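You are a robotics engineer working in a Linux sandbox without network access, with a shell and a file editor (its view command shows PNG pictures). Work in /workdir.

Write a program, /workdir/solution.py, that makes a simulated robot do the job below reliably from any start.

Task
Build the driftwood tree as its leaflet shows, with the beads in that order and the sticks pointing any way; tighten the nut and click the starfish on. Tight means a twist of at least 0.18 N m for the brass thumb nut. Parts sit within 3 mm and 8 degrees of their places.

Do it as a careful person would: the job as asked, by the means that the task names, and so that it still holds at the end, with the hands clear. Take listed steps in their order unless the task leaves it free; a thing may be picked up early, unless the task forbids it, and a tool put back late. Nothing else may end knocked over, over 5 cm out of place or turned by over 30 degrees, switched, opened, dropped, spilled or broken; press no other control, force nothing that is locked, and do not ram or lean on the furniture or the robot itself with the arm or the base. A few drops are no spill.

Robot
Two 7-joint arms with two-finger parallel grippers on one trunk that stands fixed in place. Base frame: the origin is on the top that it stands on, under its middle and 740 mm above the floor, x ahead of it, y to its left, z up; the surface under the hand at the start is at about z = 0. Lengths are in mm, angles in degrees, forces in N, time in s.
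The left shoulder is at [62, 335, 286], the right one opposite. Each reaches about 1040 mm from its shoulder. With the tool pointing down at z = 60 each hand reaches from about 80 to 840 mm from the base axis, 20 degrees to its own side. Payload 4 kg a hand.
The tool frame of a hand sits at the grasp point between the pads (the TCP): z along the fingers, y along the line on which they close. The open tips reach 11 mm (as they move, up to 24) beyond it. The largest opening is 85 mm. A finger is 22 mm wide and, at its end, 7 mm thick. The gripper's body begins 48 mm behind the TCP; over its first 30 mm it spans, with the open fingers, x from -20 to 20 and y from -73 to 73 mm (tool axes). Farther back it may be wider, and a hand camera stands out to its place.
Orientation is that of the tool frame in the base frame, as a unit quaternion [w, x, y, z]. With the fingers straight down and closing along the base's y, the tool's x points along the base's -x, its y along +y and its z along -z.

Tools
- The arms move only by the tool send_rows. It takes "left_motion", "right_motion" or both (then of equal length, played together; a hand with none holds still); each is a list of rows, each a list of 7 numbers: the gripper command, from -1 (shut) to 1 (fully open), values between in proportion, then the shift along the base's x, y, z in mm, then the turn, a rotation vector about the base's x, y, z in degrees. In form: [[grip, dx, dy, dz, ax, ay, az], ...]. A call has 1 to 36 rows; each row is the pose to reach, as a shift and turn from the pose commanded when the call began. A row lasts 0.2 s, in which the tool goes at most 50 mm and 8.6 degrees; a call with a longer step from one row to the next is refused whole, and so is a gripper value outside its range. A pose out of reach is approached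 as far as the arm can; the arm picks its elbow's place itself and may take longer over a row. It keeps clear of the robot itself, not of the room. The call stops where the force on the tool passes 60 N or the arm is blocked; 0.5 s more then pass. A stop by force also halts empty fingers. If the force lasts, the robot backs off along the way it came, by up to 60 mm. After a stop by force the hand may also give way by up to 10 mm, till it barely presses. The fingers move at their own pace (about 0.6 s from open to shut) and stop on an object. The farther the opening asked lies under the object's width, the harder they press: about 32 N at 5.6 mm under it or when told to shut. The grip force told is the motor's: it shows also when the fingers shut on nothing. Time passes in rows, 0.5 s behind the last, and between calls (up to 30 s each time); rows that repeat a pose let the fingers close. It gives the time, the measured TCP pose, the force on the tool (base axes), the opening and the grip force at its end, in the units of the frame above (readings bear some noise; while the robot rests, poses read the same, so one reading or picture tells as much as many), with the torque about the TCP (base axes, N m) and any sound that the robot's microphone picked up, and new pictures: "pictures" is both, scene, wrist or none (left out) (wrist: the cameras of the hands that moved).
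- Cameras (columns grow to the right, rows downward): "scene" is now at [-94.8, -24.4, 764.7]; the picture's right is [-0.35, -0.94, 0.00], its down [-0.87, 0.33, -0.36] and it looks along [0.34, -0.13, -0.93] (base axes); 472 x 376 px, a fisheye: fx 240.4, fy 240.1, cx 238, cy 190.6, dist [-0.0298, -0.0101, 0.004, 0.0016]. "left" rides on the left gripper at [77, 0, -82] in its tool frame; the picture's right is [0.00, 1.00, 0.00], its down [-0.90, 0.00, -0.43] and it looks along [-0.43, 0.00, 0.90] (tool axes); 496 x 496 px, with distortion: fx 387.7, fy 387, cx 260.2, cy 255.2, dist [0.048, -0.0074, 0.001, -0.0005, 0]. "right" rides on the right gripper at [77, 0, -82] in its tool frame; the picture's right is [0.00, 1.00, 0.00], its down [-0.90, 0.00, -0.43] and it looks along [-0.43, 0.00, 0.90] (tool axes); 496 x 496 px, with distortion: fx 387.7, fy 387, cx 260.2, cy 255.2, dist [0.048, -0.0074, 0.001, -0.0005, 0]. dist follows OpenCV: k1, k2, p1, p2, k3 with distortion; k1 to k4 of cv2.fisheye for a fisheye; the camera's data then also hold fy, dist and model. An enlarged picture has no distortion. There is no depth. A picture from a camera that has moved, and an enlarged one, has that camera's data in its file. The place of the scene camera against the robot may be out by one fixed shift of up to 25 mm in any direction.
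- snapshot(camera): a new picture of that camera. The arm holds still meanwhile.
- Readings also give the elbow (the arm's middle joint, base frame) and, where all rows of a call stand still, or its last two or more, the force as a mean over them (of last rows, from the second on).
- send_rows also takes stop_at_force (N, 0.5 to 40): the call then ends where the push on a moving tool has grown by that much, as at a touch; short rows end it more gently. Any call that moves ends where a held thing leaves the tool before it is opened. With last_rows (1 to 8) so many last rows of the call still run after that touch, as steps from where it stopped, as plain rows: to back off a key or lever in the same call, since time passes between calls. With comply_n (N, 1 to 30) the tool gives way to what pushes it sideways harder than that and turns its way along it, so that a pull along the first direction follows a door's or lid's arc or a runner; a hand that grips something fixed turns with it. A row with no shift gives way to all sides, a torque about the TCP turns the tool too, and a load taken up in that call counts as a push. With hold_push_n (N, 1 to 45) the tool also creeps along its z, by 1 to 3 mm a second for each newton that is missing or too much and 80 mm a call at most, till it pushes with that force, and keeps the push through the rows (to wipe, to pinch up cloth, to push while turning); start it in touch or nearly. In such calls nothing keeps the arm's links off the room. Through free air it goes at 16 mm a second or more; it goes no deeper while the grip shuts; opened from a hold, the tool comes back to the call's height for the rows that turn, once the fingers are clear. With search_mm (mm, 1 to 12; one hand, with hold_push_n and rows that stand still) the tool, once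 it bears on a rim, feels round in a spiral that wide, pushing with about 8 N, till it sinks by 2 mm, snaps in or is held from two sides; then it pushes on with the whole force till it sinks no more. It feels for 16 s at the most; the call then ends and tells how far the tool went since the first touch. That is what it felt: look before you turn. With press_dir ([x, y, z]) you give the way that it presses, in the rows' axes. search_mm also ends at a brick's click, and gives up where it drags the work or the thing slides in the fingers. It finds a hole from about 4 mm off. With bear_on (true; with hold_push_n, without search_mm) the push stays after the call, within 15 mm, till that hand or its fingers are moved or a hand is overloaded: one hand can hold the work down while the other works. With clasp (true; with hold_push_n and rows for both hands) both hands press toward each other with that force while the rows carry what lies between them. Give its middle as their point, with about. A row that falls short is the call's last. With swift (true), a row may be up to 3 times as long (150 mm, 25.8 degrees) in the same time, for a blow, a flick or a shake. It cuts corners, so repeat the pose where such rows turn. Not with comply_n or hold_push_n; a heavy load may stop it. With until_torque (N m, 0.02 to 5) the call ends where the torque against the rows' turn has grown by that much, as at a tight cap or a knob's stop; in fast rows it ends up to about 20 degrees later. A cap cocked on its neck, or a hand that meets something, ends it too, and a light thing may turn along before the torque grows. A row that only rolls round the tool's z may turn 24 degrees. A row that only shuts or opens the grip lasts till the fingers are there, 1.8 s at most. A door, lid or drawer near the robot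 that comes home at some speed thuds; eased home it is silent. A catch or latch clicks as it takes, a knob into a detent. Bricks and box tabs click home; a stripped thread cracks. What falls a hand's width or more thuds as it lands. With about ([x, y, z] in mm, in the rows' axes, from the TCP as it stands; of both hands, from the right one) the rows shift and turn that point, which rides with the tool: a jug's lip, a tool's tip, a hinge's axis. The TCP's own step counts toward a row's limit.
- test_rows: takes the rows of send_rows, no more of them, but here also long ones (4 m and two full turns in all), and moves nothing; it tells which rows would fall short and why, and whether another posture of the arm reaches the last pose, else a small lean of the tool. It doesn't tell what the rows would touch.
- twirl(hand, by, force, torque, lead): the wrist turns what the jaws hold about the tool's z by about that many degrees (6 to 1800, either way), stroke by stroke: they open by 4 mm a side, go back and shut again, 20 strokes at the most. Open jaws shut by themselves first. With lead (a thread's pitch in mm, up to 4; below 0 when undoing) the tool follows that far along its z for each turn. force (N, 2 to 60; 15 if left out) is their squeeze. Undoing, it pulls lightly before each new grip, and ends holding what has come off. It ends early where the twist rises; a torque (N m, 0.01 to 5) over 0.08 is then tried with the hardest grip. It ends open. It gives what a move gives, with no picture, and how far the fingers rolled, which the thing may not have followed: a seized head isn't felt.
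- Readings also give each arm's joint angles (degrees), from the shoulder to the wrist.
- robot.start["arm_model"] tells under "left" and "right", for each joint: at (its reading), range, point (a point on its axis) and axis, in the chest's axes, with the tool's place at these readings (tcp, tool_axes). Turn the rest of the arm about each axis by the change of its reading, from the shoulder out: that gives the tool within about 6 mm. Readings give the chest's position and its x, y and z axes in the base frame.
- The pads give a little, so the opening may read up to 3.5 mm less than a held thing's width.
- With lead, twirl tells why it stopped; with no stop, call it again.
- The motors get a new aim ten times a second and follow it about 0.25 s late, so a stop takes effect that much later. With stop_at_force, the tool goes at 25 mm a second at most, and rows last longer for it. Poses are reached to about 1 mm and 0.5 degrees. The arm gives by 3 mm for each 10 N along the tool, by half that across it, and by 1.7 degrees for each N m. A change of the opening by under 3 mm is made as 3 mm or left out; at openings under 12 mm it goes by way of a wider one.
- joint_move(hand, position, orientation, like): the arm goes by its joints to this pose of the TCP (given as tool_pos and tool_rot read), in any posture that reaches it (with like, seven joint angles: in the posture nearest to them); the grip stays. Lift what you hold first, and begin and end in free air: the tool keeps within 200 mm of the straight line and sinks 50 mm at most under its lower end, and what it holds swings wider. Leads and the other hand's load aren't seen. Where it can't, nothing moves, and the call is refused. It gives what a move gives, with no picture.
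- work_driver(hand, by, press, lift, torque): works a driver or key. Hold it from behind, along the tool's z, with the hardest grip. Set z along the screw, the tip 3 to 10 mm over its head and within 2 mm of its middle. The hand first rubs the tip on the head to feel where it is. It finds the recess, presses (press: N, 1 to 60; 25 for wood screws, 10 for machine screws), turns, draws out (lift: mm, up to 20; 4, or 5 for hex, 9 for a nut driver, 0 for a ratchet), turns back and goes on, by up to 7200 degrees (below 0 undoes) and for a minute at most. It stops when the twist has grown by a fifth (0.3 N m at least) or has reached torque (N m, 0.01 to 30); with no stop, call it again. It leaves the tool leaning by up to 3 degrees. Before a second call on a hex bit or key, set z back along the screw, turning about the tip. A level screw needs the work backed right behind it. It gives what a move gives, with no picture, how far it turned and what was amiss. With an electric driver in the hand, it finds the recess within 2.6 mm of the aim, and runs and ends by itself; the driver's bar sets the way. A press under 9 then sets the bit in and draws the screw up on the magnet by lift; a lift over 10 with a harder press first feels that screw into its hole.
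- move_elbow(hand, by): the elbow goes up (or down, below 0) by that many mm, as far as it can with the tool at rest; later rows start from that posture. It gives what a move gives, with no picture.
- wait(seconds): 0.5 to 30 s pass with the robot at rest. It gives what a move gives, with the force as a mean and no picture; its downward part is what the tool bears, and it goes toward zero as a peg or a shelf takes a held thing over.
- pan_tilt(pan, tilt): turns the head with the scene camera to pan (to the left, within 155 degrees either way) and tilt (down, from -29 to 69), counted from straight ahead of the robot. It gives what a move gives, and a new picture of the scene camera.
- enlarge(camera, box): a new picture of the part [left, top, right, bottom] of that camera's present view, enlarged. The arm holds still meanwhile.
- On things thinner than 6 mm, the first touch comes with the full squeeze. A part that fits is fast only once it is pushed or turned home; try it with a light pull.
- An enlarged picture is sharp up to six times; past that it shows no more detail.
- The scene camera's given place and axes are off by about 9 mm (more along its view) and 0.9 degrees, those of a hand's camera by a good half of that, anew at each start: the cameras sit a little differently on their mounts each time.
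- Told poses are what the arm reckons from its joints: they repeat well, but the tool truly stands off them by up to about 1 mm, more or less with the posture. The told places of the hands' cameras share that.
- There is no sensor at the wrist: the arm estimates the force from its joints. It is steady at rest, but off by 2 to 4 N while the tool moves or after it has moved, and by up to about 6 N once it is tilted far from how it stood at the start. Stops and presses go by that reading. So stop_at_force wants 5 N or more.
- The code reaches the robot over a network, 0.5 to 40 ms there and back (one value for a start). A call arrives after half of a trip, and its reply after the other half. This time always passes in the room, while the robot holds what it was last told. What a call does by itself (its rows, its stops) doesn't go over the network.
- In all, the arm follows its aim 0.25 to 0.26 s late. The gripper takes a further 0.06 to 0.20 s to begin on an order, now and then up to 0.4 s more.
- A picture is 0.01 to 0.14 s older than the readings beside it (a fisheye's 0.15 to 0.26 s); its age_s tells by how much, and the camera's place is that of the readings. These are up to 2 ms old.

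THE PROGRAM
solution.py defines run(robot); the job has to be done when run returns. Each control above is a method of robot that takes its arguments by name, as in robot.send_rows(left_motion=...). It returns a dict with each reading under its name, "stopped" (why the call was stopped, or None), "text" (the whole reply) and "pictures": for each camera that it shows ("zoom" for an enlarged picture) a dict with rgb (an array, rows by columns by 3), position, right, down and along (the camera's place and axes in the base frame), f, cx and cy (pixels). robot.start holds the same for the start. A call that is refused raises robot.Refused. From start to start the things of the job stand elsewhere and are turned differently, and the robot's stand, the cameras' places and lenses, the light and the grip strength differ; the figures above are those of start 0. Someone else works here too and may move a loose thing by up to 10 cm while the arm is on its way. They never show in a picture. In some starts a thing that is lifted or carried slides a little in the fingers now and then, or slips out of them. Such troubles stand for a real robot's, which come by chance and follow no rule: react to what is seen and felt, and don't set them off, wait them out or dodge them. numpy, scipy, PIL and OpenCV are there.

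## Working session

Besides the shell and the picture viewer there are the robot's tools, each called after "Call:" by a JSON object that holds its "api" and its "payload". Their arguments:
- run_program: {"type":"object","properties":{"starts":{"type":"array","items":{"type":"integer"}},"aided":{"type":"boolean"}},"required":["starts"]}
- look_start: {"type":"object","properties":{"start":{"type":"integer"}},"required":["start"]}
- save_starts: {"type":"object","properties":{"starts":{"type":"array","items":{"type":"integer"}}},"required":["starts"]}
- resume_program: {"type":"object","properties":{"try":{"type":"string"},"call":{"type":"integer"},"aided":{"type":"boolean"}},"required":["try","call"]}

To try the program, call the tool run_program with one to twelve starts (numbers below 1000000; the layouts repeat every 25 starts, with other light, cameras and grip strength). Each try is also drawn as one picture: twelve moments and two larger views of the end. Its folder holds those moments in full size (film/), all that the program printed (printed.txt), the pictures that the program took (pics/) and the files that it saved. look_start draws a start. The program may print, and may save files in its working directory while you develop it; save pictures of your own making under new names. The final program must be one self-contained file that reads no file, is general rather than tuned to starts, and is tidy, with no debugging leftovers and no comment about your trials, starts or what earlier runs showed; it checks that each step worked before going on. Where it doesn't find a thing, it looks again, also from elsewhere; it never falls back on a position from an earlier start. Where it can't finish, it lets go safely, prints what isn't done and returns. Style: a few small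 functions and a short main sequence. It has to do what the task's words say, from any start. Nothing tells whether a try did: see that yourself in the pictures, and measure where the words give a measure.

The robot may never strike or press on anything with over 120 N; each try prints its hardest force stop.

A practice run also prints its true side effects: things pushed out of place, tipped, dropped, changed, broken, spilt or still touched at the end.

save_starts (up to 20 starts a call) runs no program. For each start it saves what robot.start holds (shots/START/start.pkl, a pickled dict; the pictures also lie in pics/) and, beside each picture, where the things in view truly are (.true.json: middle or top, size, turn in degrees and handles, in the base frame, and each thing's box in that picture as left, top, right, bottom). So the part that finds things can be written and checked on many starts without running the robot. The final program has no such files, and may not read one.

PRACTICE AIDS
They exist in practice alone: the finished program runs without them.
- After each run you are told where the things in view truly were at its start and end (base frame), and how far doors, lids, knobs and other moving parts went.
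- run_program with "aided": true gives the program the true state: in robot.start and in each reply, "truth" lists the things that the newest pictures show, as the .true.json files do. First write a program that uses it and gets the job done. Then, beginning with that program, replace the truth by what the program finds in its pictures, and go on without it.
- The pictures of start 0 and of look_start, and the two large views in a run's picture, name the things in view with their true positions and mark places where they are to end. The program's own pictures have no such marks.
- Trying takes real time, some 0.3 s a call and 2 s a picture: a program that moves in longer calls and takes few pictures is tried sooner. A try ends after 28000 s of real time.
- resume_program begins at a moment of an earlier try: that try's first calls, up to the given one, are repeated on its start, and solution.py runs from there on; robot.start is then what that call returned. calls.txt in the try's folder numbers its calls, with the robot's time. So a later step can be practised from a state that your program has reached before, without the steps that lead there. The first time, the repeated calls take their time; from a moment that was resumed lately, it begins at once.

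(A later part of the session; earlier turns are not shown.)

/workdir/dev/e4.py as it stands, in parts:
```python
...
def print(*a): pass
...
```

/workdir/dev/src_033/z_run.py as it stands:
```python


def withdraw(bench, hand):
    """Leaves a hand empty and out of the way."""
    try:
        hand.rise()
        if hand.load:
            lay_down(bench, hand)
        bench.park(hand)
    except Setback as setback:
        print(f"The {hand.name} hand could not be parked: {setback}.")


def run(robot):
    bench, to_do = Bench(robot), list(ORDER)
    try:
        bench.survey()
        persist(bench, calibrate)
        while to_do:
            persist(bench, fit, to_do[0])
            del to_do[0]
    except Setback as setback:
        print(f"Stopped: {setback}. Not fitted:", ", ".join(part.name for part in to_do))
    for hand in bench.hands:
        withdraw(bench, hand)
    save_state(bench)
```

View /workdir/dev/m.png

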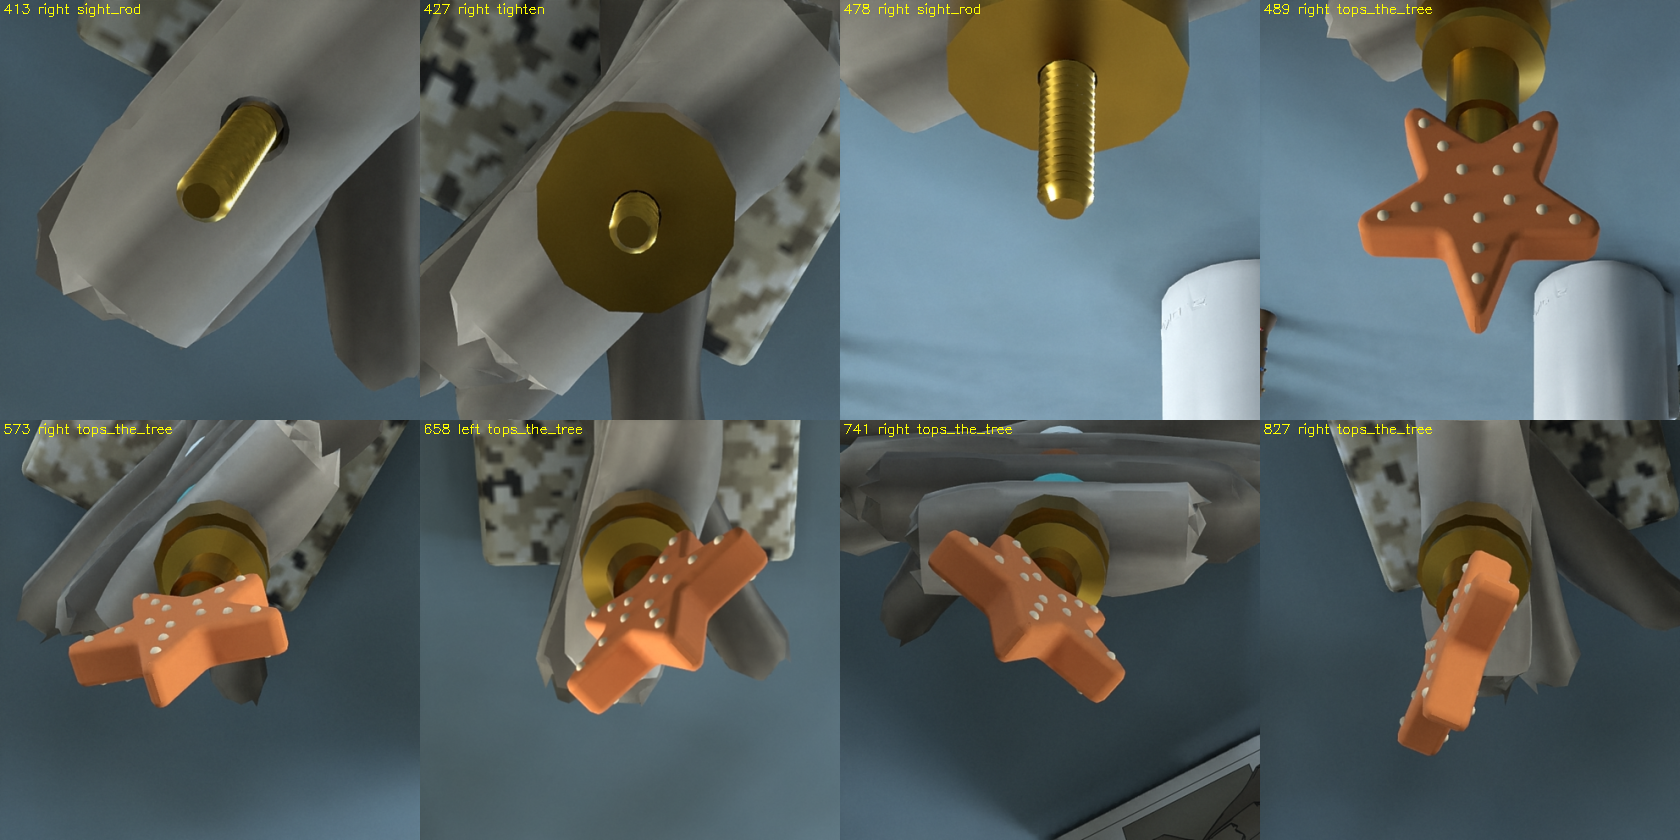

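```bash
cd /workdir; grep -E "mount" runs/042_start407/dev.txt | cut -c1-200; cat > dev/t_off.py <<'E'
import re,glob,sys,numpy as np
for f in sorted(glob.glob('/workdir/runs/%s*/dev.txt'%sys.argv[1])):
    out=[];st=''
    for l in open(f):
        m=re.match(r'\s+stance (\w)\w+ cost \S+ head (\S+) tilt (\S+)',l)
        if m: st='%s%d'%(m[1],float(m[2]))
        m=re.match(r'\s+rod off (\S+) (\S+)',l)
        if m: out.append('%s:%.1f'%(st,np.hypot(float(m[1]),float(m[2]))))
    print(f.split('/')[-2][9:],*out)
E
python3 dev/t_off.py 042; grep -E "stance|rod off|nut off" runs/042_start407/dev.txt | grep -B1 -E "off" | sed -n '22,45p' | cut -c1-110
```

```text
   mount [  8.3  -1.   -8.9   0.    0.2   0.1 338.6 -12.2] [ 0.1 -0.1  0.  -0.5  0.   0.1 -0.1  0.1  0.  -0.2  0.1  0.  -0.1  0. ]
   mount [ -1.   -0.3   1.3   0.2   0.2  -0.1 337.3 -11.8] [-0.4  0.1  0.1 -0.1 -0.1  0.  -0.   0.1  0.  -0.   0.  -0.   0.  -0. ]
402 r135:1.7 r135:0.2 r135:0.3 r135:0.5 r135:0.2 r135:0.2 r135:0.3 r135:0.1 l240:1.3 r135:1.4 r135:0.1 r105:0.5 l45:1.5
404 l30:1.4 r120:0.3 r135:0.4 r120:0.3 r120:0.2 l240:2.5 r150:2.6 r120:0.1 l225:2.2 l240:0.4 r120:2.1 l180:1.1 l60:1.4
405 l15:0.2 r120:0.6 l15:0.8 r120:0.8 r150:0.7 r120:0.4 r165:0.3 r120:0.3 r330:1.0 l240:2.3 l225:0.2 r300:1.7 r300:0.4
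406 r135:1.6 r135:0.2 r135:0.4 r135:0.2 r135:0.1 r135:0.4 l225:1.7 l225:0.6 r135:1.6 r120:0.4 r135:0.3 r120:0.4 r135:0.4 r300:1.9
407 l240:1.1 r120:3.9 r105:0.6 r120:0.4 l255:3.5 l240:0.0 l240:0.3 l240:0.2 l240:0.4 l240:0.2 l240:0.1 r285:2.1 r300:0.1
411 l210:1.0 l210:0.4 r180:1.8 r150:0.9 r150:0.7 r150:0.4 r150:0.1 r150:0.1 l210:1.8 l210:0.9 l210:1.0 r60:2.0 r330:0.9
415 r120:1.6 l240:1.7 l345:0.9 r120:1.9 l330:1.7 r315:1.1 l225:1.3 l255:0.2 l240:0.5 r120:2.0 r120:0.1 r135:1.3 r150:0.6
417 l330:0.5 l315:0.2 r75:1.2 r75:0.2 l255:1.2 r270:1.3 l255:1.5 r270:1.7 l255:1.7 r75:1.1 l255:1.1 r60:1.0 r255:2.0
418 r120:2.6 l240:2.8 l255:0.4 l30:1.5 r120:2.8 r120:0.3 r105:0.5 r120:0.6 l255:3.2 r345:0.4 l255:0.3 l180:1.1 l195:2.6
420 l30:1.2 r120:2.4 r150:0.5 r120:0.6 r120:0.4 r120:0.4 l240:2.1 r120:2.3 l240:2.6 l240:0.7 r120:1.9 l195:0.9 l60:0.7
422 l240:1.9 r135:2.8 l225:2.0 r135:2.4 l240:2.5 r135:2.2 r150:0.3 r135:1.1 l225:2.6 r135:2.2 l225:2.1 l195:0.8 r315:0.8
423 l195:1.9 l195:0.4 l195:0.1 l195:0.3 r165:1.6 r150:0.6 r165:0.3 l195:2.2 r150:1.8 r150:0.2 l195:1.9 l165:0.8 r330:2.4
   stance left cost 0.4 head 240.0 tilt 50 [343.2  -0.8 168.9] [ 18  18   0  95 -49  84 116]
   rod off 0.1 0.2
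--
   stance left cost 0.3 head 240.0 tilt 50 [343.2  -1.1 180.8] [ -8  21 -36  95 -39  75 106]
   rod off 0.3 -0.2
--
   stance left cost 0.2 head 240.0 tilt 50 [343.   -1.1 196.9] [ -8  21 -36  95 -39  75 106]
   rod off -0.0 -0.2
--
   stance left cost 0.2 head 240.0 tilt 50 [342.7  -1.2 208.8] [ -8  21 -37  95 -39  75 106]
   rod off 0.0 0.1
--
   stance right cost 0.2 head 285.0 tilt 0 [337.3 -10.7 224.8] [  50   15    0   79    0   86 -125]
   rod off 1.7 1.2
   stance right cost 0.1 head 285.0 tilt 0 [338.9 -12.  229.5] [  49   15    0   79    0   86 -124]
   nut off [-0.   0.7]
--
   stance right cost 0.5 head 300.0 tilt -47 [346.6 -24.7 234.4] [ 16  17   0  95 -45  85 -65]
   rod off 0.1 -0.1
```

```bash
cd /workdir; wc -l dev/src/*.py; cat dev/src/h_steps.py dev/src/z_run.py
```

```text
   84 dev/src/a_head.py
  107 dev/src/b_view.py
  123 dev/src/c_find.py
   77 dev/src/d_table.py
  179 dev/src/e_plan.py
  120 dev/src/f_hand.py
  112 dev/src/g_bench.py
  390 dev/src/h_steps.py
   24 dev/src/z_run.py
 1216 total


# ---------------------------------------------------------------- choosing a way

def cheapest(stances):
    return min(stances, key=lambda stance: stance.cost)


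def ready_hold(part):
    """The tilt at which a part is picked for the rod, the tilt there, and its hole's mouth in the tool frame."""
    tilt = 0 if part is NUT else THREAD_TILT
    if part is STAR:
        return tilt, tilt - STAR_LEAN, grasp_point(part, tilt) + STAR_MOUTH @ attitude(0, tilt)
    return tilt, tilt, grasp_point(part, tilt)


def swerves(bench, xy):
    """Where a hand may come down on its way to a place: above it, or farther from a shoulder or the tree."""
    aways = xy - np.array([bench.foot.xy, SHOULDER[:2] * [1, np.sign(xy[1])]])
    return [np.zeros(2)] + [200 * normalise(away) - away for away, near in zip(aways, (130, 180)) if apart(away, 0) < near]


def table_stance(bench, hand, blocks, part, place, tilt, bias=0):
    """How a hand best takes a part from a place on the table, or lays it there."""
    headings = np.add(place.heading, [0] if part is STAR else [0, 180] if part in STICKS else ROUND)
    return cheapest(find_stance(hand, blocks, at_height(place.xy, 0), headings, tilt, grasp_point(part, tilt),
                                (85, part.width + PLAY), bias + swerve.any() / 2, swerve) for swerve in swerves(bench, place.xy))


def rod_stance(bench, hand, part):
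    """A way onto the rod that leaves room to get at the parts still on the table."""
    blocks, seat = bench.scenery + bench.outlines(but=part), at_height(bench.foot.xy, bench.seat())
    bias, spines = penalty(room_for(blocks, part, seat, ROUND), 10), spine(part, seat, ROUND)[..., :2]
    for other, place in bench.loose.items():
        if other is not part:
            bias += np.exp((90 - apart(spines, place.xy).min(axis=1)) / 25)
    return find_stance(hand, blocks, seat, ROUND, *ready_hold(part)[1:], [part.width + PLAY] * 2, bias)


def pick_stance(bench, blocks, part, place, onward):
    """The best grip from which the same hand goes on to one of the onward stances."""
    return cheapest(table_stance(bench, s.hand, blocks, part, place, ready_hold(part)[0], s.cost) for s in onward)


def lay_stance(bench, hand):
    """A way to a free spot from which the held part can be taken to the rod."""
    part, _, skew, origin = hand.load
    blocks, onward = bench.around(part), [rod_stance(bench, h, part) for h in bench.hands]
    spots = np.mgrid[170:580:30, -700:450:30, 0:1].reshape(3, -1).T
    room = room_for(blocks + [bench.edge], part, spots[:, None], ROUND)
    lays = []
    for index in np.argsort(-np.minimum(room, 45) + bench.dice.uniform(0, 25, room.shape), axis=None)[:500]:
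        spot, heading = np.unravel_index(index, room.shape)
        place = Place(spots[spot, :2], ROUND[heading])
        bias = penalty(room[spot, heading], 15) + min(pick_stance(bench, blocks, part, place, onward).cost, 50)
        lays.append(table_stance(bench, hand, blocks, part, Place(place.xy, place.heading + skew), origin.tilt, bias))
        if len(lays) > 80 and cheapest(lays).cost < cheapest(onward).cost + 4:
            break
    return cheapest(lays)


def detour_stance(bench, blocks, part):
    """The best grip of all, whatever may follow."""
    xy, heading = bench.loose[part]
    return cheapest(table_stance(bench, hand, blocks, part, Place(xy, heading + skew), tilt, tilt < 0)
                    for hand, skew, tilt in product(bench.hands, (0, 180), TILTS))


def nudge_stance(bench, part):
    """A way down beside a part from which the shut fingers push it to where it has room, and that push."""
    (xy, heading), blocks, tip = bench.loose[part], bench.around(part), finger_reach(0) * UP
    options = []
    for slant, hand, tilt, swerve in product(ROUND[::2], bench.hands, TILTS[::2], swerves(bench, xy)):
        way, (along, across) = unit(heading + slant), abs(unit(slant)) + 1e-6
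        edge = min(part.length / 2 / along, part.width / 2 / across)
        start, push = at_height(xy - (edge + 18) * way, 3 + abs(tilt) / 6), at_height(65 * way, 0)
        bias = along + min(penalty(room_for(blocks + [bench.edge], part, at_height(xy + 55 * way, 0), heading), 15), 8)
        stance = find_stance(hand, blocks, start, ROUND[::2], tilt, tip, (0, 0), bias, swerve)
        gap = hand_gap(blocks, hand_spheres(0), stance.position + np.outer([0.5, 1], push), stance.top.axes).min()
        options.append((stance._replace(cost=stance.cost + penalty(gap + 8, 8)), push))
    return min(options, key=lambda option: option[0].cost)


# ---------------------------------------------------------------- the steps

PLAY = 14     # how much wider than a part the fingers come to it and leave it
TWIST = 0.25  # N m; well over what counts as tight, and short of where the fingers slip
HOLE_RINGS, NUT_RINGS = (3.6, 4.6), (3.1, 13.3)


def sight_rod(hand, xy, half):
    view = hand.look(at_height(xy, ROD_TOP), half + 8)
    tip = find_rod_tip(view, xy, half)
    if tip is None:
        raise Setback("the rod's tip is not where it was")
    return view, tip


def circle_rod(bench, hand):
    """Sights of the rod's tip from far and near, on sides as unlike as the hand can reach."""
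    xy, sights, bias = bench.foot.xy, [], bench.dice.uniform(0, 0.5, len(ROUND))
    for aside in (32, -32, 32):
        stance = cheapest(find_stance(hand, bench.scenery, at_height(xy, ROD_TOP + 45), ROUND, tilt,
                                      np.array([0, aside, 0]), bias=bias + tilt / 40) for tilt in (0, 45))
        if stance.cost < 8:
            bias += 4 * np.exp(-(wrap(ROUND - stance.heading) / 70) ** 2)
            sights.append(sight_rod(bench.go(stance), xy, 24))
            hand.move(stance.position)
            sights.append(sight_rod(hand, sights[-1][1], 18))
    return sights


def fit_mount(sights, xy, doubt):
    """The camera's shift and turn under which all sights of the rod's tip agree, and that place near xy."""
    pixels, usual = [view.pixel(at_height(tip, ROD_TOP - 1)) for view, tip in sights], np.r_[np.zeros(6), xy]

    def misses(guess):
        tip = at_height(guess[6:], ROD_TOP - 1)
        views = [view.adjust(view.tint[:2], guess[:6]) for view, _ in sights]
        off = [(v.pixel(tip) - pixel) * apart(tip, v.origin) / v.picture["f"] for v, pixel in zip(views, pixels)]
        return np.r_[(guess - usual) / [4, 4, 8, 0.5, 0.5, 0.5, doubt, doubt], np.ravel(off) / 0.3]

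    solution = least_squares(misses, least_squares(misses, usual, loss="soft_l1").x, loss="cauchy")
    dbg("   mount", solution.x, solution.fun[6:] * 0.3)
    if np.sum(apart(solution.fun[6:].reshape(-1, 2), 0) > 6) > len(sights) // 5:
        raise Setback("the sights of the rod's tip disagree")
    return solution.x[:6], solution.x[6:]


def calibrate(bench):
    """Finds how the hand cameras sit; the nearer hand goes first, and places the rod for the other."""
    for hand, doubt in zip(sorted(bench.hands, key=lambda h: -h.side * bench.foot.xy[1]), (20, 1)):
        hand.mount, xy = fit_mount(circle_rod(bench, hand), bench.foot.xy, doubt)
        bench.foot = Place(xy, bench.foot.heading)
    bench.take_stock()
    bench.fixtures = bench.scenery + [bench.edge]


def sight_part(hand, part, place):
    """A part's place from a close look."""
    finds = find_parts(hand.look(), place.xy, part.length / 2 + 45, 0.7)
    for named, found, _ in finds:
        if (named is part or named is SOME_STICK and part in STICKS) and apart(found.xy, place.xy) < 16:
            swing = wrap(found.heading - place.heading, 180) if part.length > part.width else 0
            if abs(swing) < 12:
                return found.xy, swing
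    raise Setback("it is not where it was")


def pick(bench, part, stance, look_heights=(KNEE, 45)):
    hand, place, heading = bench.go(stance), bench.loose[part], stance.heading
    point, swerve = grasp_point(part, stance.tilt), hand.shaft - stance.position[:2]
    hand.set_opening(85)
    for height in look_heights:
        axes = attitude(heading, stance.tilt)
        hand.move(at_height(place.xy + swerve * height / KNEE, height) - axes @ point, axes)
        if height < KNEE or apart(swerve, 0) < 20:
            xy, swing = sight_part(hand, part, place)
            place, heading = Place(xy, place.heading + swing), heading + swing
    axes = attitude(heading, stance.tilt)
    hand.set_opening(part.width + PLAY)
    hand.move(at_height(place.xy, part.height + 6) - axes @ point, axes)
    if hand.lower(at_height(place.xy, 0) - axes @ point, 8) > 3:
        raise Setback("the fingers met something")
    hand.set_opening(0)
    if abs(hand.opening - part.width + 2) > 5:
        raise Setback("the fingers did not close on it")
    hand.load, bench.misses = Load(part, point, heading - place.heading, stance._replace(position=hand.aim[0])), 0
    del bench.loose[part]
    hand.rise()


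def come_down(bench, stance, height):
    """Takes a hand to a height above a stance on the table, round its swerve if it has one."""
    hand = bench.go(stance)
    if apart(hand.shaft, stance.position[:2]) > 8:
        hand.move(at_height(hand.shaft, stance.position[2] + KNEE))
    hand.move(stance.position + height * UP)
    return hand


def lay_down(bench, stance):
    hand = come_down(bench, stance, 22)
    part, point, skew, _ = hand.load
    hand.lower(stance.position, 7)
    hand.let_go(PLAY)
    bench.loose[part] = Place((hand.position + hand.axes @ point)[:2], stance.heading - skew)
    hand.rise()


def nudge(bench, part):
    """Sweeps the shut fingers through a part's place: high, to tip it flat, then low, to shift it."""
    stance, push = nudge_stance(bench, part)
    stance.hand.set_opening(0)
    hand = come_down(bench, stance, 30)
    for start in (stance.position + 17 * UP, stance.position):
        if hand.lower(start, 8) < 3:
            hand.lower(start + push, 8)
            hand.move(start)
    hand.rise()


def turn_over(bench, part):
    """Turns a disc over in two quarter turns, with a new grip while it stands on its edge."""
    blocks, spot = bench.around(part), at_height(bench.loose[part].xy, 0)
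    pairs = ([find_stance(hand, blocks, spot, [heading], tilt, grasp_point(part, tilt))
              for tilt in (THREAD_TILT, THREAD_TILT - 90)] for hand, heading in product(bench.hands, ROUND))
    forward, backward = min(pairs, key=lambda pair: pair[0].cost + pair[1].cost)
    for look_heights in ((KNEE, 45), ()):
        pick(bench, part, forward, look_heights)
        lay_down(bench, backward)


def fetch(bench, part):
    """Picks a part up ready for the rod; one that lies badly for that is first laid elsewhere."""
    if part not in bench.loose:
        raise Setback("it is not in sight")
    bench.misses += 1
    if bench.misses > 2 and bench.misses % 2:
        nudge(bench, part)
        raise Setback("it cannot be gripped as it lies")
    blocks, onward = bench.around(part), [rod_stance(bench, hand, part) for hand in bench.hands]
    stance = pick_stance(bench, blocks, part, bench.loose[part], onward)
    if not stance.cost < cheapest(onward).cost + 3:
        detour = detour_stance(bench, blocks, part)
        pick(bench, part, detour)
        lay_down(bench, lay_stance(bench, detour.hand))
        stance = pick_stance(bench, blocks, part, bench.loose[part], onward)
    pick(bench, part, stance)
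    return stance.hand


def find_hole(hand):
    """The mouth of the held part's hole in the tool frame, from a look between the fingers."""
    part, point, _, _ = hand.load
    top = hand.position + hand.axes @ point + (part.height - 0.5) * UP
    hole = find_rings(hand.look(top, 18), top, NUT_RINGS if part is NUT else HOLE_RINGS)
    if hole is None:
        raise Setback("its hole is not in sight between the fingers")
    dbg("   hole off", (hole - top[:2]) @ unit(bearing(hand.axes[:, 1]) - 90), (hole - top[:2]) @ hand.axes[:2, 1])
    return point + at_height(hole - top[:2], 0) @ hand.axes


def locate_rod(bench, stance):
    """Takes a hand beside the rod, and measures where the rod's tip is; a look from the side only checks that."""
    ahead, aside = unit(stance.heading), unit(stance.heading + 90)
    shift = at_height(-36 * ahead - 26 * aside, 15) if stance.tilt >= 0 else at_height(-30 * ahead, 45)
    bench.go(stance).move(stance.position + shift + (ROD_TOP - bench.seat()) * UP)
    tip = sight_rod(stance.hand, bench.foot.xy, 14)[1]
    dbg("   rod off", ahead @ (tip - bench.foot.xy), aside @ (tip - bench.foot.xy))
    if stance.tilt >= 0 or abs(aside @ (tip - bench.foot.xy)) > 4:
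        bench.foot = Place(tip, bench.foot.heading)


def start_on_rod(bench, hand, mouth):
    """Feeds a held part's hole over the rod's tip; gives the TCP's place for the mouth at height 0."""
    bottom = at_height(bench.foot.xy, 0) - hand.aim[1] @ mouth
    for height in (20, 5):
        hand.move(bottom + (ROD_TOP + height) * UP)
    if hand.lower(bottom + (ROD_TOP - 7) * UP, 9) > 3:
        hand.send(np.zeros((1, 6)), hold_push_n=8, search_mm=3, press_dir=[0, 0, -1])
        bottom = at_height(hand.position, bottom[2])
    if hand.position[2] - bottom[2] > ROD_TOP - 4:
        raise Setback("its hole missed the rod")
    return bottom


def thread(bench, part):
    """Takes a part down the rod as far as it slides."""
    hand = fetch(bench, part)
    stance = rod_stance(bench, hand, part)
    locate_rod(bench, stance)
    bottom = start_on_rod(bench, hand, ready_hold(part)[2] if part is STAR else find_hole(hand))
    gap = hand.lower(bottom + (bench.seat() + 0.5) * UP, 7 if part in (NUT, STAR) else 12)
    dbg("   gap", gap)
    if part is NUT and gap < 2.5:
        hand.rise()
        lay_down(bench, lay_stance(bench, hand))
        turn_over(bench, part)
        raise Setback("its thread does not catch that way up")
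    hand.let_go(2 * PLAY)
    hand.move(hand.aim[0] - (part.height + 10) * hand.axes[:, 2])
    hand.rise()
    if not tops_the_tree(bench, hand, part):
        raise Setback("it is not seen on the tree")
    bench.fitted[part] = stance.heading


def tops_the_tree(bench, hand, part):
    """Whether a hand above the tree sees the part, rather than the one before it, round the rod."""
    top = at_height(bench.foot.xy, STAR_TOP - 27 if part is STAR else bench.seat() + part.height - 1)
    patch = Patch(hand.look(top, 40), top, 12, 0.5)
    tints = patch.sample(patch.tint, top[:2] + np.vstack([radius * RING for radius in range(5, 11)]))
    beneath = [COLLAR, *(other.tint for other in bench.fitted)][-1]
    nearest = np.argmin([apart(tints, tint) for tint in (TABLE, part.tint, beneath, BRASS)], axis=0)
    dbg("   top share", part.name, float(100 * np.mean(nearest == 1)))
    return np.mean(nearest == 1) > (0.55 if part in STICKS else 0.25)


def come_over(bench, height, opening):
    """Brings the handier hand, pointing down, high over the rod to work at a height there."""
    target = at_height(bench.foot.xy, height)
    hand = bench.go(cheapest(find_stance(hand, bench.scenery, target, ROUND, 0) for hand in bench.hands))
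    hand.set_opening(opening)
    return hand


def tighten(bench):
    """Runs the nut down its thread and tightens it."""
    top, height = at_height(bench.foot.xy, bench.seat() + 3), THREAD_START + finger_reach(NUT.width)
    hand = come_over(bench, height, NUT.width + PLAY)
    hand.move(at_height(top[:2] - 50 * unit(bench.tried[-1].heading), height + 60))
    xy = find_rings(hand.look(top, 28), top, NUT_RINGS[1:])
    if xy is None:
        raise Setback("the nut is not in sight on the rod")
    dbg("   nut off", xy - bench.foot.xy)
    bench.foot = Place(xy, bench.foot.heading)
    hand.move(at_height(xy, height + 30))
    for _ in range(8):
        if hand.lower(at_height(xy, height), 9) > 3:
            raise Setback("the fingers met something")
        if "torque asked for" in hand.twirl(720, TWIST):
            break
    else:
        raise Setback("the nut does not come tight")
    hand.twirl(60, TWIST + 0.05)
    hand.rise()


def click_on(bench):
    """Presses the starfish home with the shut fingers, a little harder each time, till it clicks."""
    top = at_height(bench.foot.xy, STAR_TOP + finger_reach(0))
    hand = come_over(bench, top[2], 0)
    hand.move(top + 12 * UP)
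    for force in (18, 26, 34):
        hand.lower(top - 20 * UP, force)
        if any("snap" in listener.heard for listener in bench.hands):
            return hand.rise()
    raise Setback("the starfish does not click")


def fit(bench, part):
    """Puts a part on the tree, and makes the nut and the starfish fast."""
    if part not in bench.fitted:
        thread(bench, part)
    if part is NUT:
        tighten(bench)
    if part is STAR:
        click_on(bench)


def free_hands(bench):
    """Leaves both hands empty, at travel height."""
    for hand in bench.hands:
        if hand.load:
            stuck = apart(hand.shaft, hand.load.origin.top.position[:2]) < 1
            lay_down(bench, hand.load.origin if stuck else lay_stance(bench, hand))
        elif not hand.parked:
            hand.let_go(PLAY)
            hand.rise()


def recover(bench, part=None):
    """Frees the hands and finds everything anew, the part in work too."""
    bench.fitted.pop(part, None)
    free_hands(bench)
    bench.loose.pop(part, None)
    bench.survey()
    missing = part and part not in bench.loose
    if (missing or part is STAR) and tops_the_tree(bench, come_over(bench, STAR_TOP, 85), part):
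        bench.fitted[part] = bench.tried[-1].heading
        bench.loose.pop(part, None)
    elif missing:
        bench.seek_stray(part)


def persist(bench, step, *part):
    """Does a step, and after a setback looks round and tries again another way."""
    for hand in bench.hands:
        hand.shunned.clear()
    for attempt in range(12):
        try:
            if attempt:
                recover(bench, *part)
            return step(bench, *part)
        except Setback as setback:
            trouble = setback
            for stance in bench.tried[-2:]:
                stance.hand.shunned.append(stance)
    raise trouble


def withdraw(bench):
    """Leaves the hands empty and out of the way."""
    free_hands(bench)
    for hand in bench.hands:
        bench.park(hand)


def run(robot):
    bench, to_do = Bench(robot), list(ORDER)
    try:
        persist(bench, Bench.survey)
        persist(bench, calibrate)
        while to_do:
            persist(bench, fit, to_do[0])
            del to_do[0]
    except Setback as setback:
        print(f"Stopped: {setback}. Not fitted:", ", ".join(part.name for part in to_do))
    try:
        persist(bench, withdraw)
    except Setback as setback:
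        print(f"The hands are not parked: {setback}.")
    save_state(bench)
```

```bash
cd /workdir; cat dev/src/a_head.py dev/src/f_hand.py dev/src/g_bench.py
```

```text
"""Builds the driftwood tree: sticks and beads down the rod, the nut tight, the starfish on top.

Lengths are in mm, angles in degrees, places in the base frame. A heading is the level direction
in which the hand camera stands off the fingers; a tilt leans the fingers that way.
"""
from collections import namedtuple
from contextlib import suppress
from itertools import accumulate, product

import cv2
import numpy as np
from scipy import ndimage
from scipy.optimize import least_squares
from scipy.spatial.transform import Rotation

# The kit. A tint is [log(red / green), log(blue / green)], less that of the table top.
Part = namedtuple("Part", "name tint length width height")
TABLE, WOOD, STONE, COLLAR = (0, 0), (0.24, -0.19), (0.22, -0.20), (0.30, -0.25)
BRASS, CORAL = (0.43, -1.14), (0.70, -0.59)
STICKS = [Part(name + " stick", WOOD, length, 28, 16) for name, length in (
    ("longest", 225), ("long", 196), ("longish", 166),
    ("shortish", 133), ("short", 106), ("shortest", 75))]
SOME_STICK = Part("stick", WOOD, 0, 28, 16)  # one whose length cannot be told
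BEADS = [Part(name + " bead", tint, 24, 24, 12) for name, tint in (
    ("green", (-0.41, -0.43)), ("blue", (-0.30, 0.44)), ("white", (0.13, -0.11)),
    ("brown", (0.64, -0.47)), ("teal", (-0.61, -0.08)))]
NUT = Part("nut", BRASS, 27, 27, 11)
STAR = Part("starfish", CORAL, 80, 35, 24)  # placed and gripped at the tips of its two legs
STAR_MIDDLE, STAR_MOUTH, STAR_LEAN = -19.5, np.array([14.5, 0, 12]), 97  # as it lies, from there along its heading
FOOT_SIDE, FOOT_TOP, COLLAR_TOP, ROD_TOP, ROD_RADIUS = 125, 28, 44, 227, 3
THREAD_START, STAR_TOP = 206, 278  # how far the nut slides down, and how high the starfish stands
LEAFLET_WIDTH, LEAFLET_DEPTH, LEAFLET_TOP = 420, 193, 265

UP = np.array([0.0, 0.0, 1.0])
Place = namedtuple("Place", "xy heading")


class Setback(Exception):
    """A step did not work out; it may when tried again."""


# ---------------------------------------------------------------- geometry

def turn(axis, angle):
    """The rotation matrix about a base axis, or a stack of them."""
    skew, angle = np.cross(np.eye(3), np.eye(3)["xyz".index(axis)]), np.radians(angle)[..., None, None]
    return np.eye(3) + np.sin(angle) * skew + (1 - np.cos(angle)) * (skew @ skew)


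def attitude(heading, tilt):
    """The tool's axes at a heading and a tilt from straight down."""
    return turn("z", heading) @ turn("y", -tilt) @ np.diag([1.0, -1.0, -1.0])


def unit(heading):
    angle = np.radians(heading)
    return np.stack([np.cos(angle), np.sin(angle)], axis=-1)


def bearing(vector):
    return float(np.degrees(np.arctan2(vector[1], vector[0])))


def wrap(angle, period=360):
    return (angle + period / 2) % period - period / 2


def at_height(xy, z):
    return np.array([xy[0], xy[1], z], float)


def apart(a, b):
    return np.linalg.norm(np.asarray(a) - np.asarray(b), axis=-1)


def corners(xy, heading, length, width):
    along, across = unit(heading) * length / 2, unit(heading + 90) * width / 2
    return xy + np.array([along + across, along - across, -along - across, -along + across])


def finger_reach(opening):
    """How far the finger tips stand out beyond the TCP."""
    return np.sqrt(57 ** 2 - (opening / 2 - 6) ** 2) - 33



# ---------------------------------------------------------------- the hands

class Hand:
    """One arm with its gripper and camera."""

    def __init__(self, robot, name):
        self.robot, self.name, self.side = robot, name, 1 if name == "left" else -1
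        self.tint, self.mount = TABLE, np.zeros(6)
        self.grip, self.load, self.parked, self.shunned = 1.0, None, False, []
        self.heard = ""
        self.note(robot.start)
        self.shaft = self.position[:2]  # where it last was at travel height

    def note(self, reply):
        w, x, y, z = reply[self.name + "_tool_rot"]
        self.axes = Rotation.from_quat([x, y, z, w]).as_matrix()
        self.position, self.joints, self.force, self.opening = (
            np.array(reply[f"{self.name}_{key}"], float)
            for key in ("tool_pos", "joint angles", "wrist_force", "gripper_width"))
        self.aim = self.position, self.axes
        self.heard += str(reply.get("heard", ""))

    def do(self, control, **arguments):
        try:
            reply = getattr(self.robot, control)(**arguments)
        except self.robot.Refused as refusal:
            raise Setback(f"{control} was refused: {refusal}") from None
        self.note(reply)
        if self.load and self.opening < self.load.part.width - 8:
            self.load = None
            raise Setback("it slipped out of the fingers")
        return reply

    def send(self, steps, **options):
        return self.do("send_rows", **{self.name + "_motion": [[self.grip, *map(float, s)] for s in steps]}, **options)

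    def line_to(self, position, axes):
        way = np.r_[position - self.aim[0], Rotation.from_matrix(axes @ self.aim[1].T).as_rotvec(degrees=True)]
        count = 1 + int(max(np.linalg.norm(way[:3]) / 30, np.linalg.norm(way[3:]) / 7))
        return np.outer(np.arange(1, count + 1) / count, way)

    def arrive(self, reply, position, axes):
        if reply["stopped"] or apart(position, self.position) > 5:
            raise Setback(f"the {self.name} arm did not get through ({reply['stopped'] or 'out of reach'})")
        self.aim = position, axes

    def move(self, position, axes=None):
        """Goes straight to a pose through free air."""
        axes = self.aim[1] if axes is None else axes
        self.arrive(self.send(self.line_to(position, axes)), position, axes)

    def lower(self, position, force):
        """Goes down to a place, unless a force stops it twice; tells how far above the place it ends."""
        axes = self.aim[1]
        for _ in range(2):
            if not self.send(self.line_to(position, axes), stop_at_force=force)["stopped"]:
                self.aim = position, axes
                break
        return self.position[2] - position[2]

    def set_opening(self, width):
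        self.grip, aim = float(min(width / 42.5 - 1, 1)), self.aim
        self.send(np.zeros((1, 6)))
        self.aim = aim

    def let_go(self, play):
        self.load = None
        self.set_opening(self.opening + 2 + play)

    def twirl(self, angle, torque):
        """Turns the nut between the fingers; tells why that ended early, if it did."""
        reason = self.do("twirl", hand=self.name, by=angle, lead=0.5, torque=torque)["stopped"] or ""
        self.grip = float(self.opening / 42.5 - 1)
        if "nothing" in reason:
            raise Setback("the fingers did not close on the nut")
        return reason

    def rise(self):
        """Goes back up the way it came down, as far as the arm reaches."""
        if self.position[2] < TRAVEL - 10:
            steps = self.line_to(at_height(self.shaft, TRAVEL), self.aim[1])
            steps[:, :2] = steps[-1, :2] * np.minimum(steps[:, 2:3] / KNEE, 1)
            if self.send(steps)["stopped"]:
                raise Setback(f"the {self.name} hand is caught")

    def hop(self, posture):
        position, axes, joints = posture
        quaternion = np.roll(Rotation.from_matrix(axes).as_quat(), 1)
        self.arrive(self.do("joint_move", hand=self.name, position=position.tolist(),
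                            orientation=quaternion.tolist(), like=joints.tolist()), position, axes)
        self.shaft = position[:2]

    def swing(self, goal, blocks):
        """Goes by the joints, at travel height, to a posture; in short hops with a load, or where it must."""
        self.rise()
        if self.load and goal is self.load.origin.top:
            return None
        if not self.load and self.position[2] > TRAVEL - 40:
            with suppress(Setback):
                return self.hop(goal)
        for posture in hopping_way(self, blocks, goal):
            if abs(posture.joints - self.joints).max() > 25:
                self.hop(posture)
        self.hop(goal)

    def look(self, centre=None, half=0):
        """A view from here; with a centre, one enlarged to about half mm round it."""
        if centre is None:
            return self.view(self.robot.snapshot(camera=self.name)["pictures"][self.name])
        lens, origin = self.robot.start["pictures"][self.name], self.position + self.axes @ CAMERA_PLACE
        whole = self.view({**lens, "position": origin, **dict(zip(("right", "down", "along"), CAMERA_AXES @ self.axes.T))})
        size = np.clip(half * lens["f"] / apart(centre, origin), 42, 240)
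        middle = np.clip(whole.pixel(centre), size, len(lens["rgb"]) - 1 - size)
        box = [int(edge) for edge in (*(middle - size), *(middle + size))]
        return self.view(self.robot.enlarge(camera=self.name, box=box)["pictures"]["zoom"])

    def view(self, picture):
        return View(picture, (self.position, self.axes), self.opening, self.tint, self.mount)


# ---------------------------------------------------------------- the bench

ORDER = [part for pair in zip(STICKS, BEADS + [NUT]) for part in pair] + [STAR]
LOOKOUTS = np.array([[230, 330], [200, 120], [430, 70], [430, 320], [380, 560]])
ROUND, TILTS = np.arange(0, 360, 15), np.arange(-22, THREAD_TILT + 1, 9)
Load = namedtuple("Load", "part point skew origin")  # skew: the hand's heading less the part's


class Bench:
    """The two hands, and what is known of the things on the table."""

    def __init__(self, robot):
        self.hands = [Hand(robot, "left"), Hand(robot, "right")]
        self.dice = np.random.default_rng(0)
        self.fitted, self.loose, self.foot = {}, {}, None
        self.views, self.scenery, self.fixtures, self.edge = [], ROBOT, None, None
        self.tried, self.misses = [], 0

    def park(self, hand):
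        if not hand.parked:
            rest = find_stance(hand, ROBOT, np.array([330, hand.side * 560, 460]), [hand.side * 20], 25)
            hand.swing(rest.top, self.scenery + self.tree())
            hand.parked = True

    def go(self, stance):
        """Takes one hand to the top of a stance, with the other out of its way."""
        if stance.cost == np.inf:
            raise Setback("no arm finds a free way there")
        self.park(self.hands[stance.hand is self.hands[0]])
        self.tried.append(stance)
        stance.hand.parked = False
        stance.hand.swing(stance.top, self.scenery + self.tree())
        return stance.hand

    def tour(self, hand, shift):
        """Views straight down from high above a hand's half of the table."""
        hand.set_opening(85)
        for xy in (LOOKOUTS + shift) * [1, hand.side]:
            stance = find_stance(hand, ROBOT, at_height(xy, 450), hand.side * np.array([-20, 20]), 25, bias=[0, 0.5])
            if stance.cost < np.inf:
                self.views.append((hand, self.go(stance).look()))
        hand.tint = table_tint([view.picture for taker, view in self.views if taker is hand])

    def survey(self):
        """Looks over the table, from other places too while something is missing."""
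        self.views = []
        for shift in (0, 1, 1):
            for hand in self.hands:
                self.tour(hand, shift * self.dice.uniform(-60, 80, 2))
            if self.take_stock():
                return
        if not self.foot:
            raise Setback("the stone foot is not in sight")

    def take_stock(self):
        """Places the foot, the loose parts and all else from the views; tells whether nothing is missing."""
        views = [view.adjust(hand.tint, hand.mount) for hand, view in self.views]
        sights = [(apart(place.xy, view.origin[:2]) + 500 * doubt, part, place)
                  for view in views for part, place, doubt in find_parts(view, view.origin[:2], 400, 1.25)]
        found = {}
        for _, part, place in sorted(sights, key=lambda sight: sight[0]):
            if all(apart(place.xy, other.xy) > 20 for other in found.values()) and part is not SOME_STICK:
                found.setdefault(part, place)
        self.loose.update((part, place) for part, place in found.items() if part not in self.fitted)
        foot = find_foot(views)
        if not (foot and self.foot and apart(foot.xy, self.foot.xy) < 8):
            self.foot = foot
        self.map_scenery(views)
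        return bool(self.foot) and len(self.loose) + len(self.fitted) == len(ORDER)

    def seek_stray(self, part):
        """Looks through the views again for a part that does not lie flat."""
        views = [view for _, view in self.views]
        known = [block for block in self.tree() if block.bottom < 0 or part in STICKS]
        place = find_stray(views, part, known + self.fixtures + self.outlines())
        if place:
            self.loose[part] = place
            self.map_scenery(views)

    def map_scenery(self, views):
        """Takes whatever else covers the table as in the way; the larger, the taller."""
        top, covered = map_table(views)
        slopes = [Block(corners(*leaflet, LEAFLET_DEPTH * (1 - k / 10), LEAFLET_WIDTH), LEAFLET_TOP * (k + 1) / 10)
                  for leaflet in find_leaflets(views, covered) for k in range(10)]
        for known in ROBOT + slopes + self.tree() + self.outlines():
            covered &= known.distance > (45 if known in ROBOT else 18)
        labels, _ = ndimage.label(covered)
        large = (np.bincount(labels.ravel()) * MAP_STEP ** 2 > 150 ** 2)[labels]
        self.scenery = ROBOT + slopes + [Block(covered, 90), Block(covered & large, LEAFLET_TOP)]
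        self.edge = Block(~top, 0)

    def seat(self):
        """The height at which the next part is to rest."""
        return COLLAR_TOP + sum(part.height for part in self.fitted)

    def tree(self):
        if not self.foot:
            return []
        tops = COLLAR_TOP + np.cumsum([part.height for part in self.fitted])
        return [Block(corners(*self.foot, FOOT_SIDE, FOOT_SIDE), FOOT_TOP), post(self.foot.xy, 14, ROD_TOP)] + [
            Block(corners(self.foot.xy, heading, part.length, part.width + part.length / 12), top, top - part.height)
            for (part, heading), top in zip(self.fitted.items(), tops)]

    def outlines(self, but=None):
        return [Block(corners(*place, part.length, part.width), part.height)
                for part, place in self.loose.items() if part is not but]

    def around(self, part):
        """All that is in the way of handling a part."""
        return self.scenery + self.outlines(but=part) + self.tree()
```

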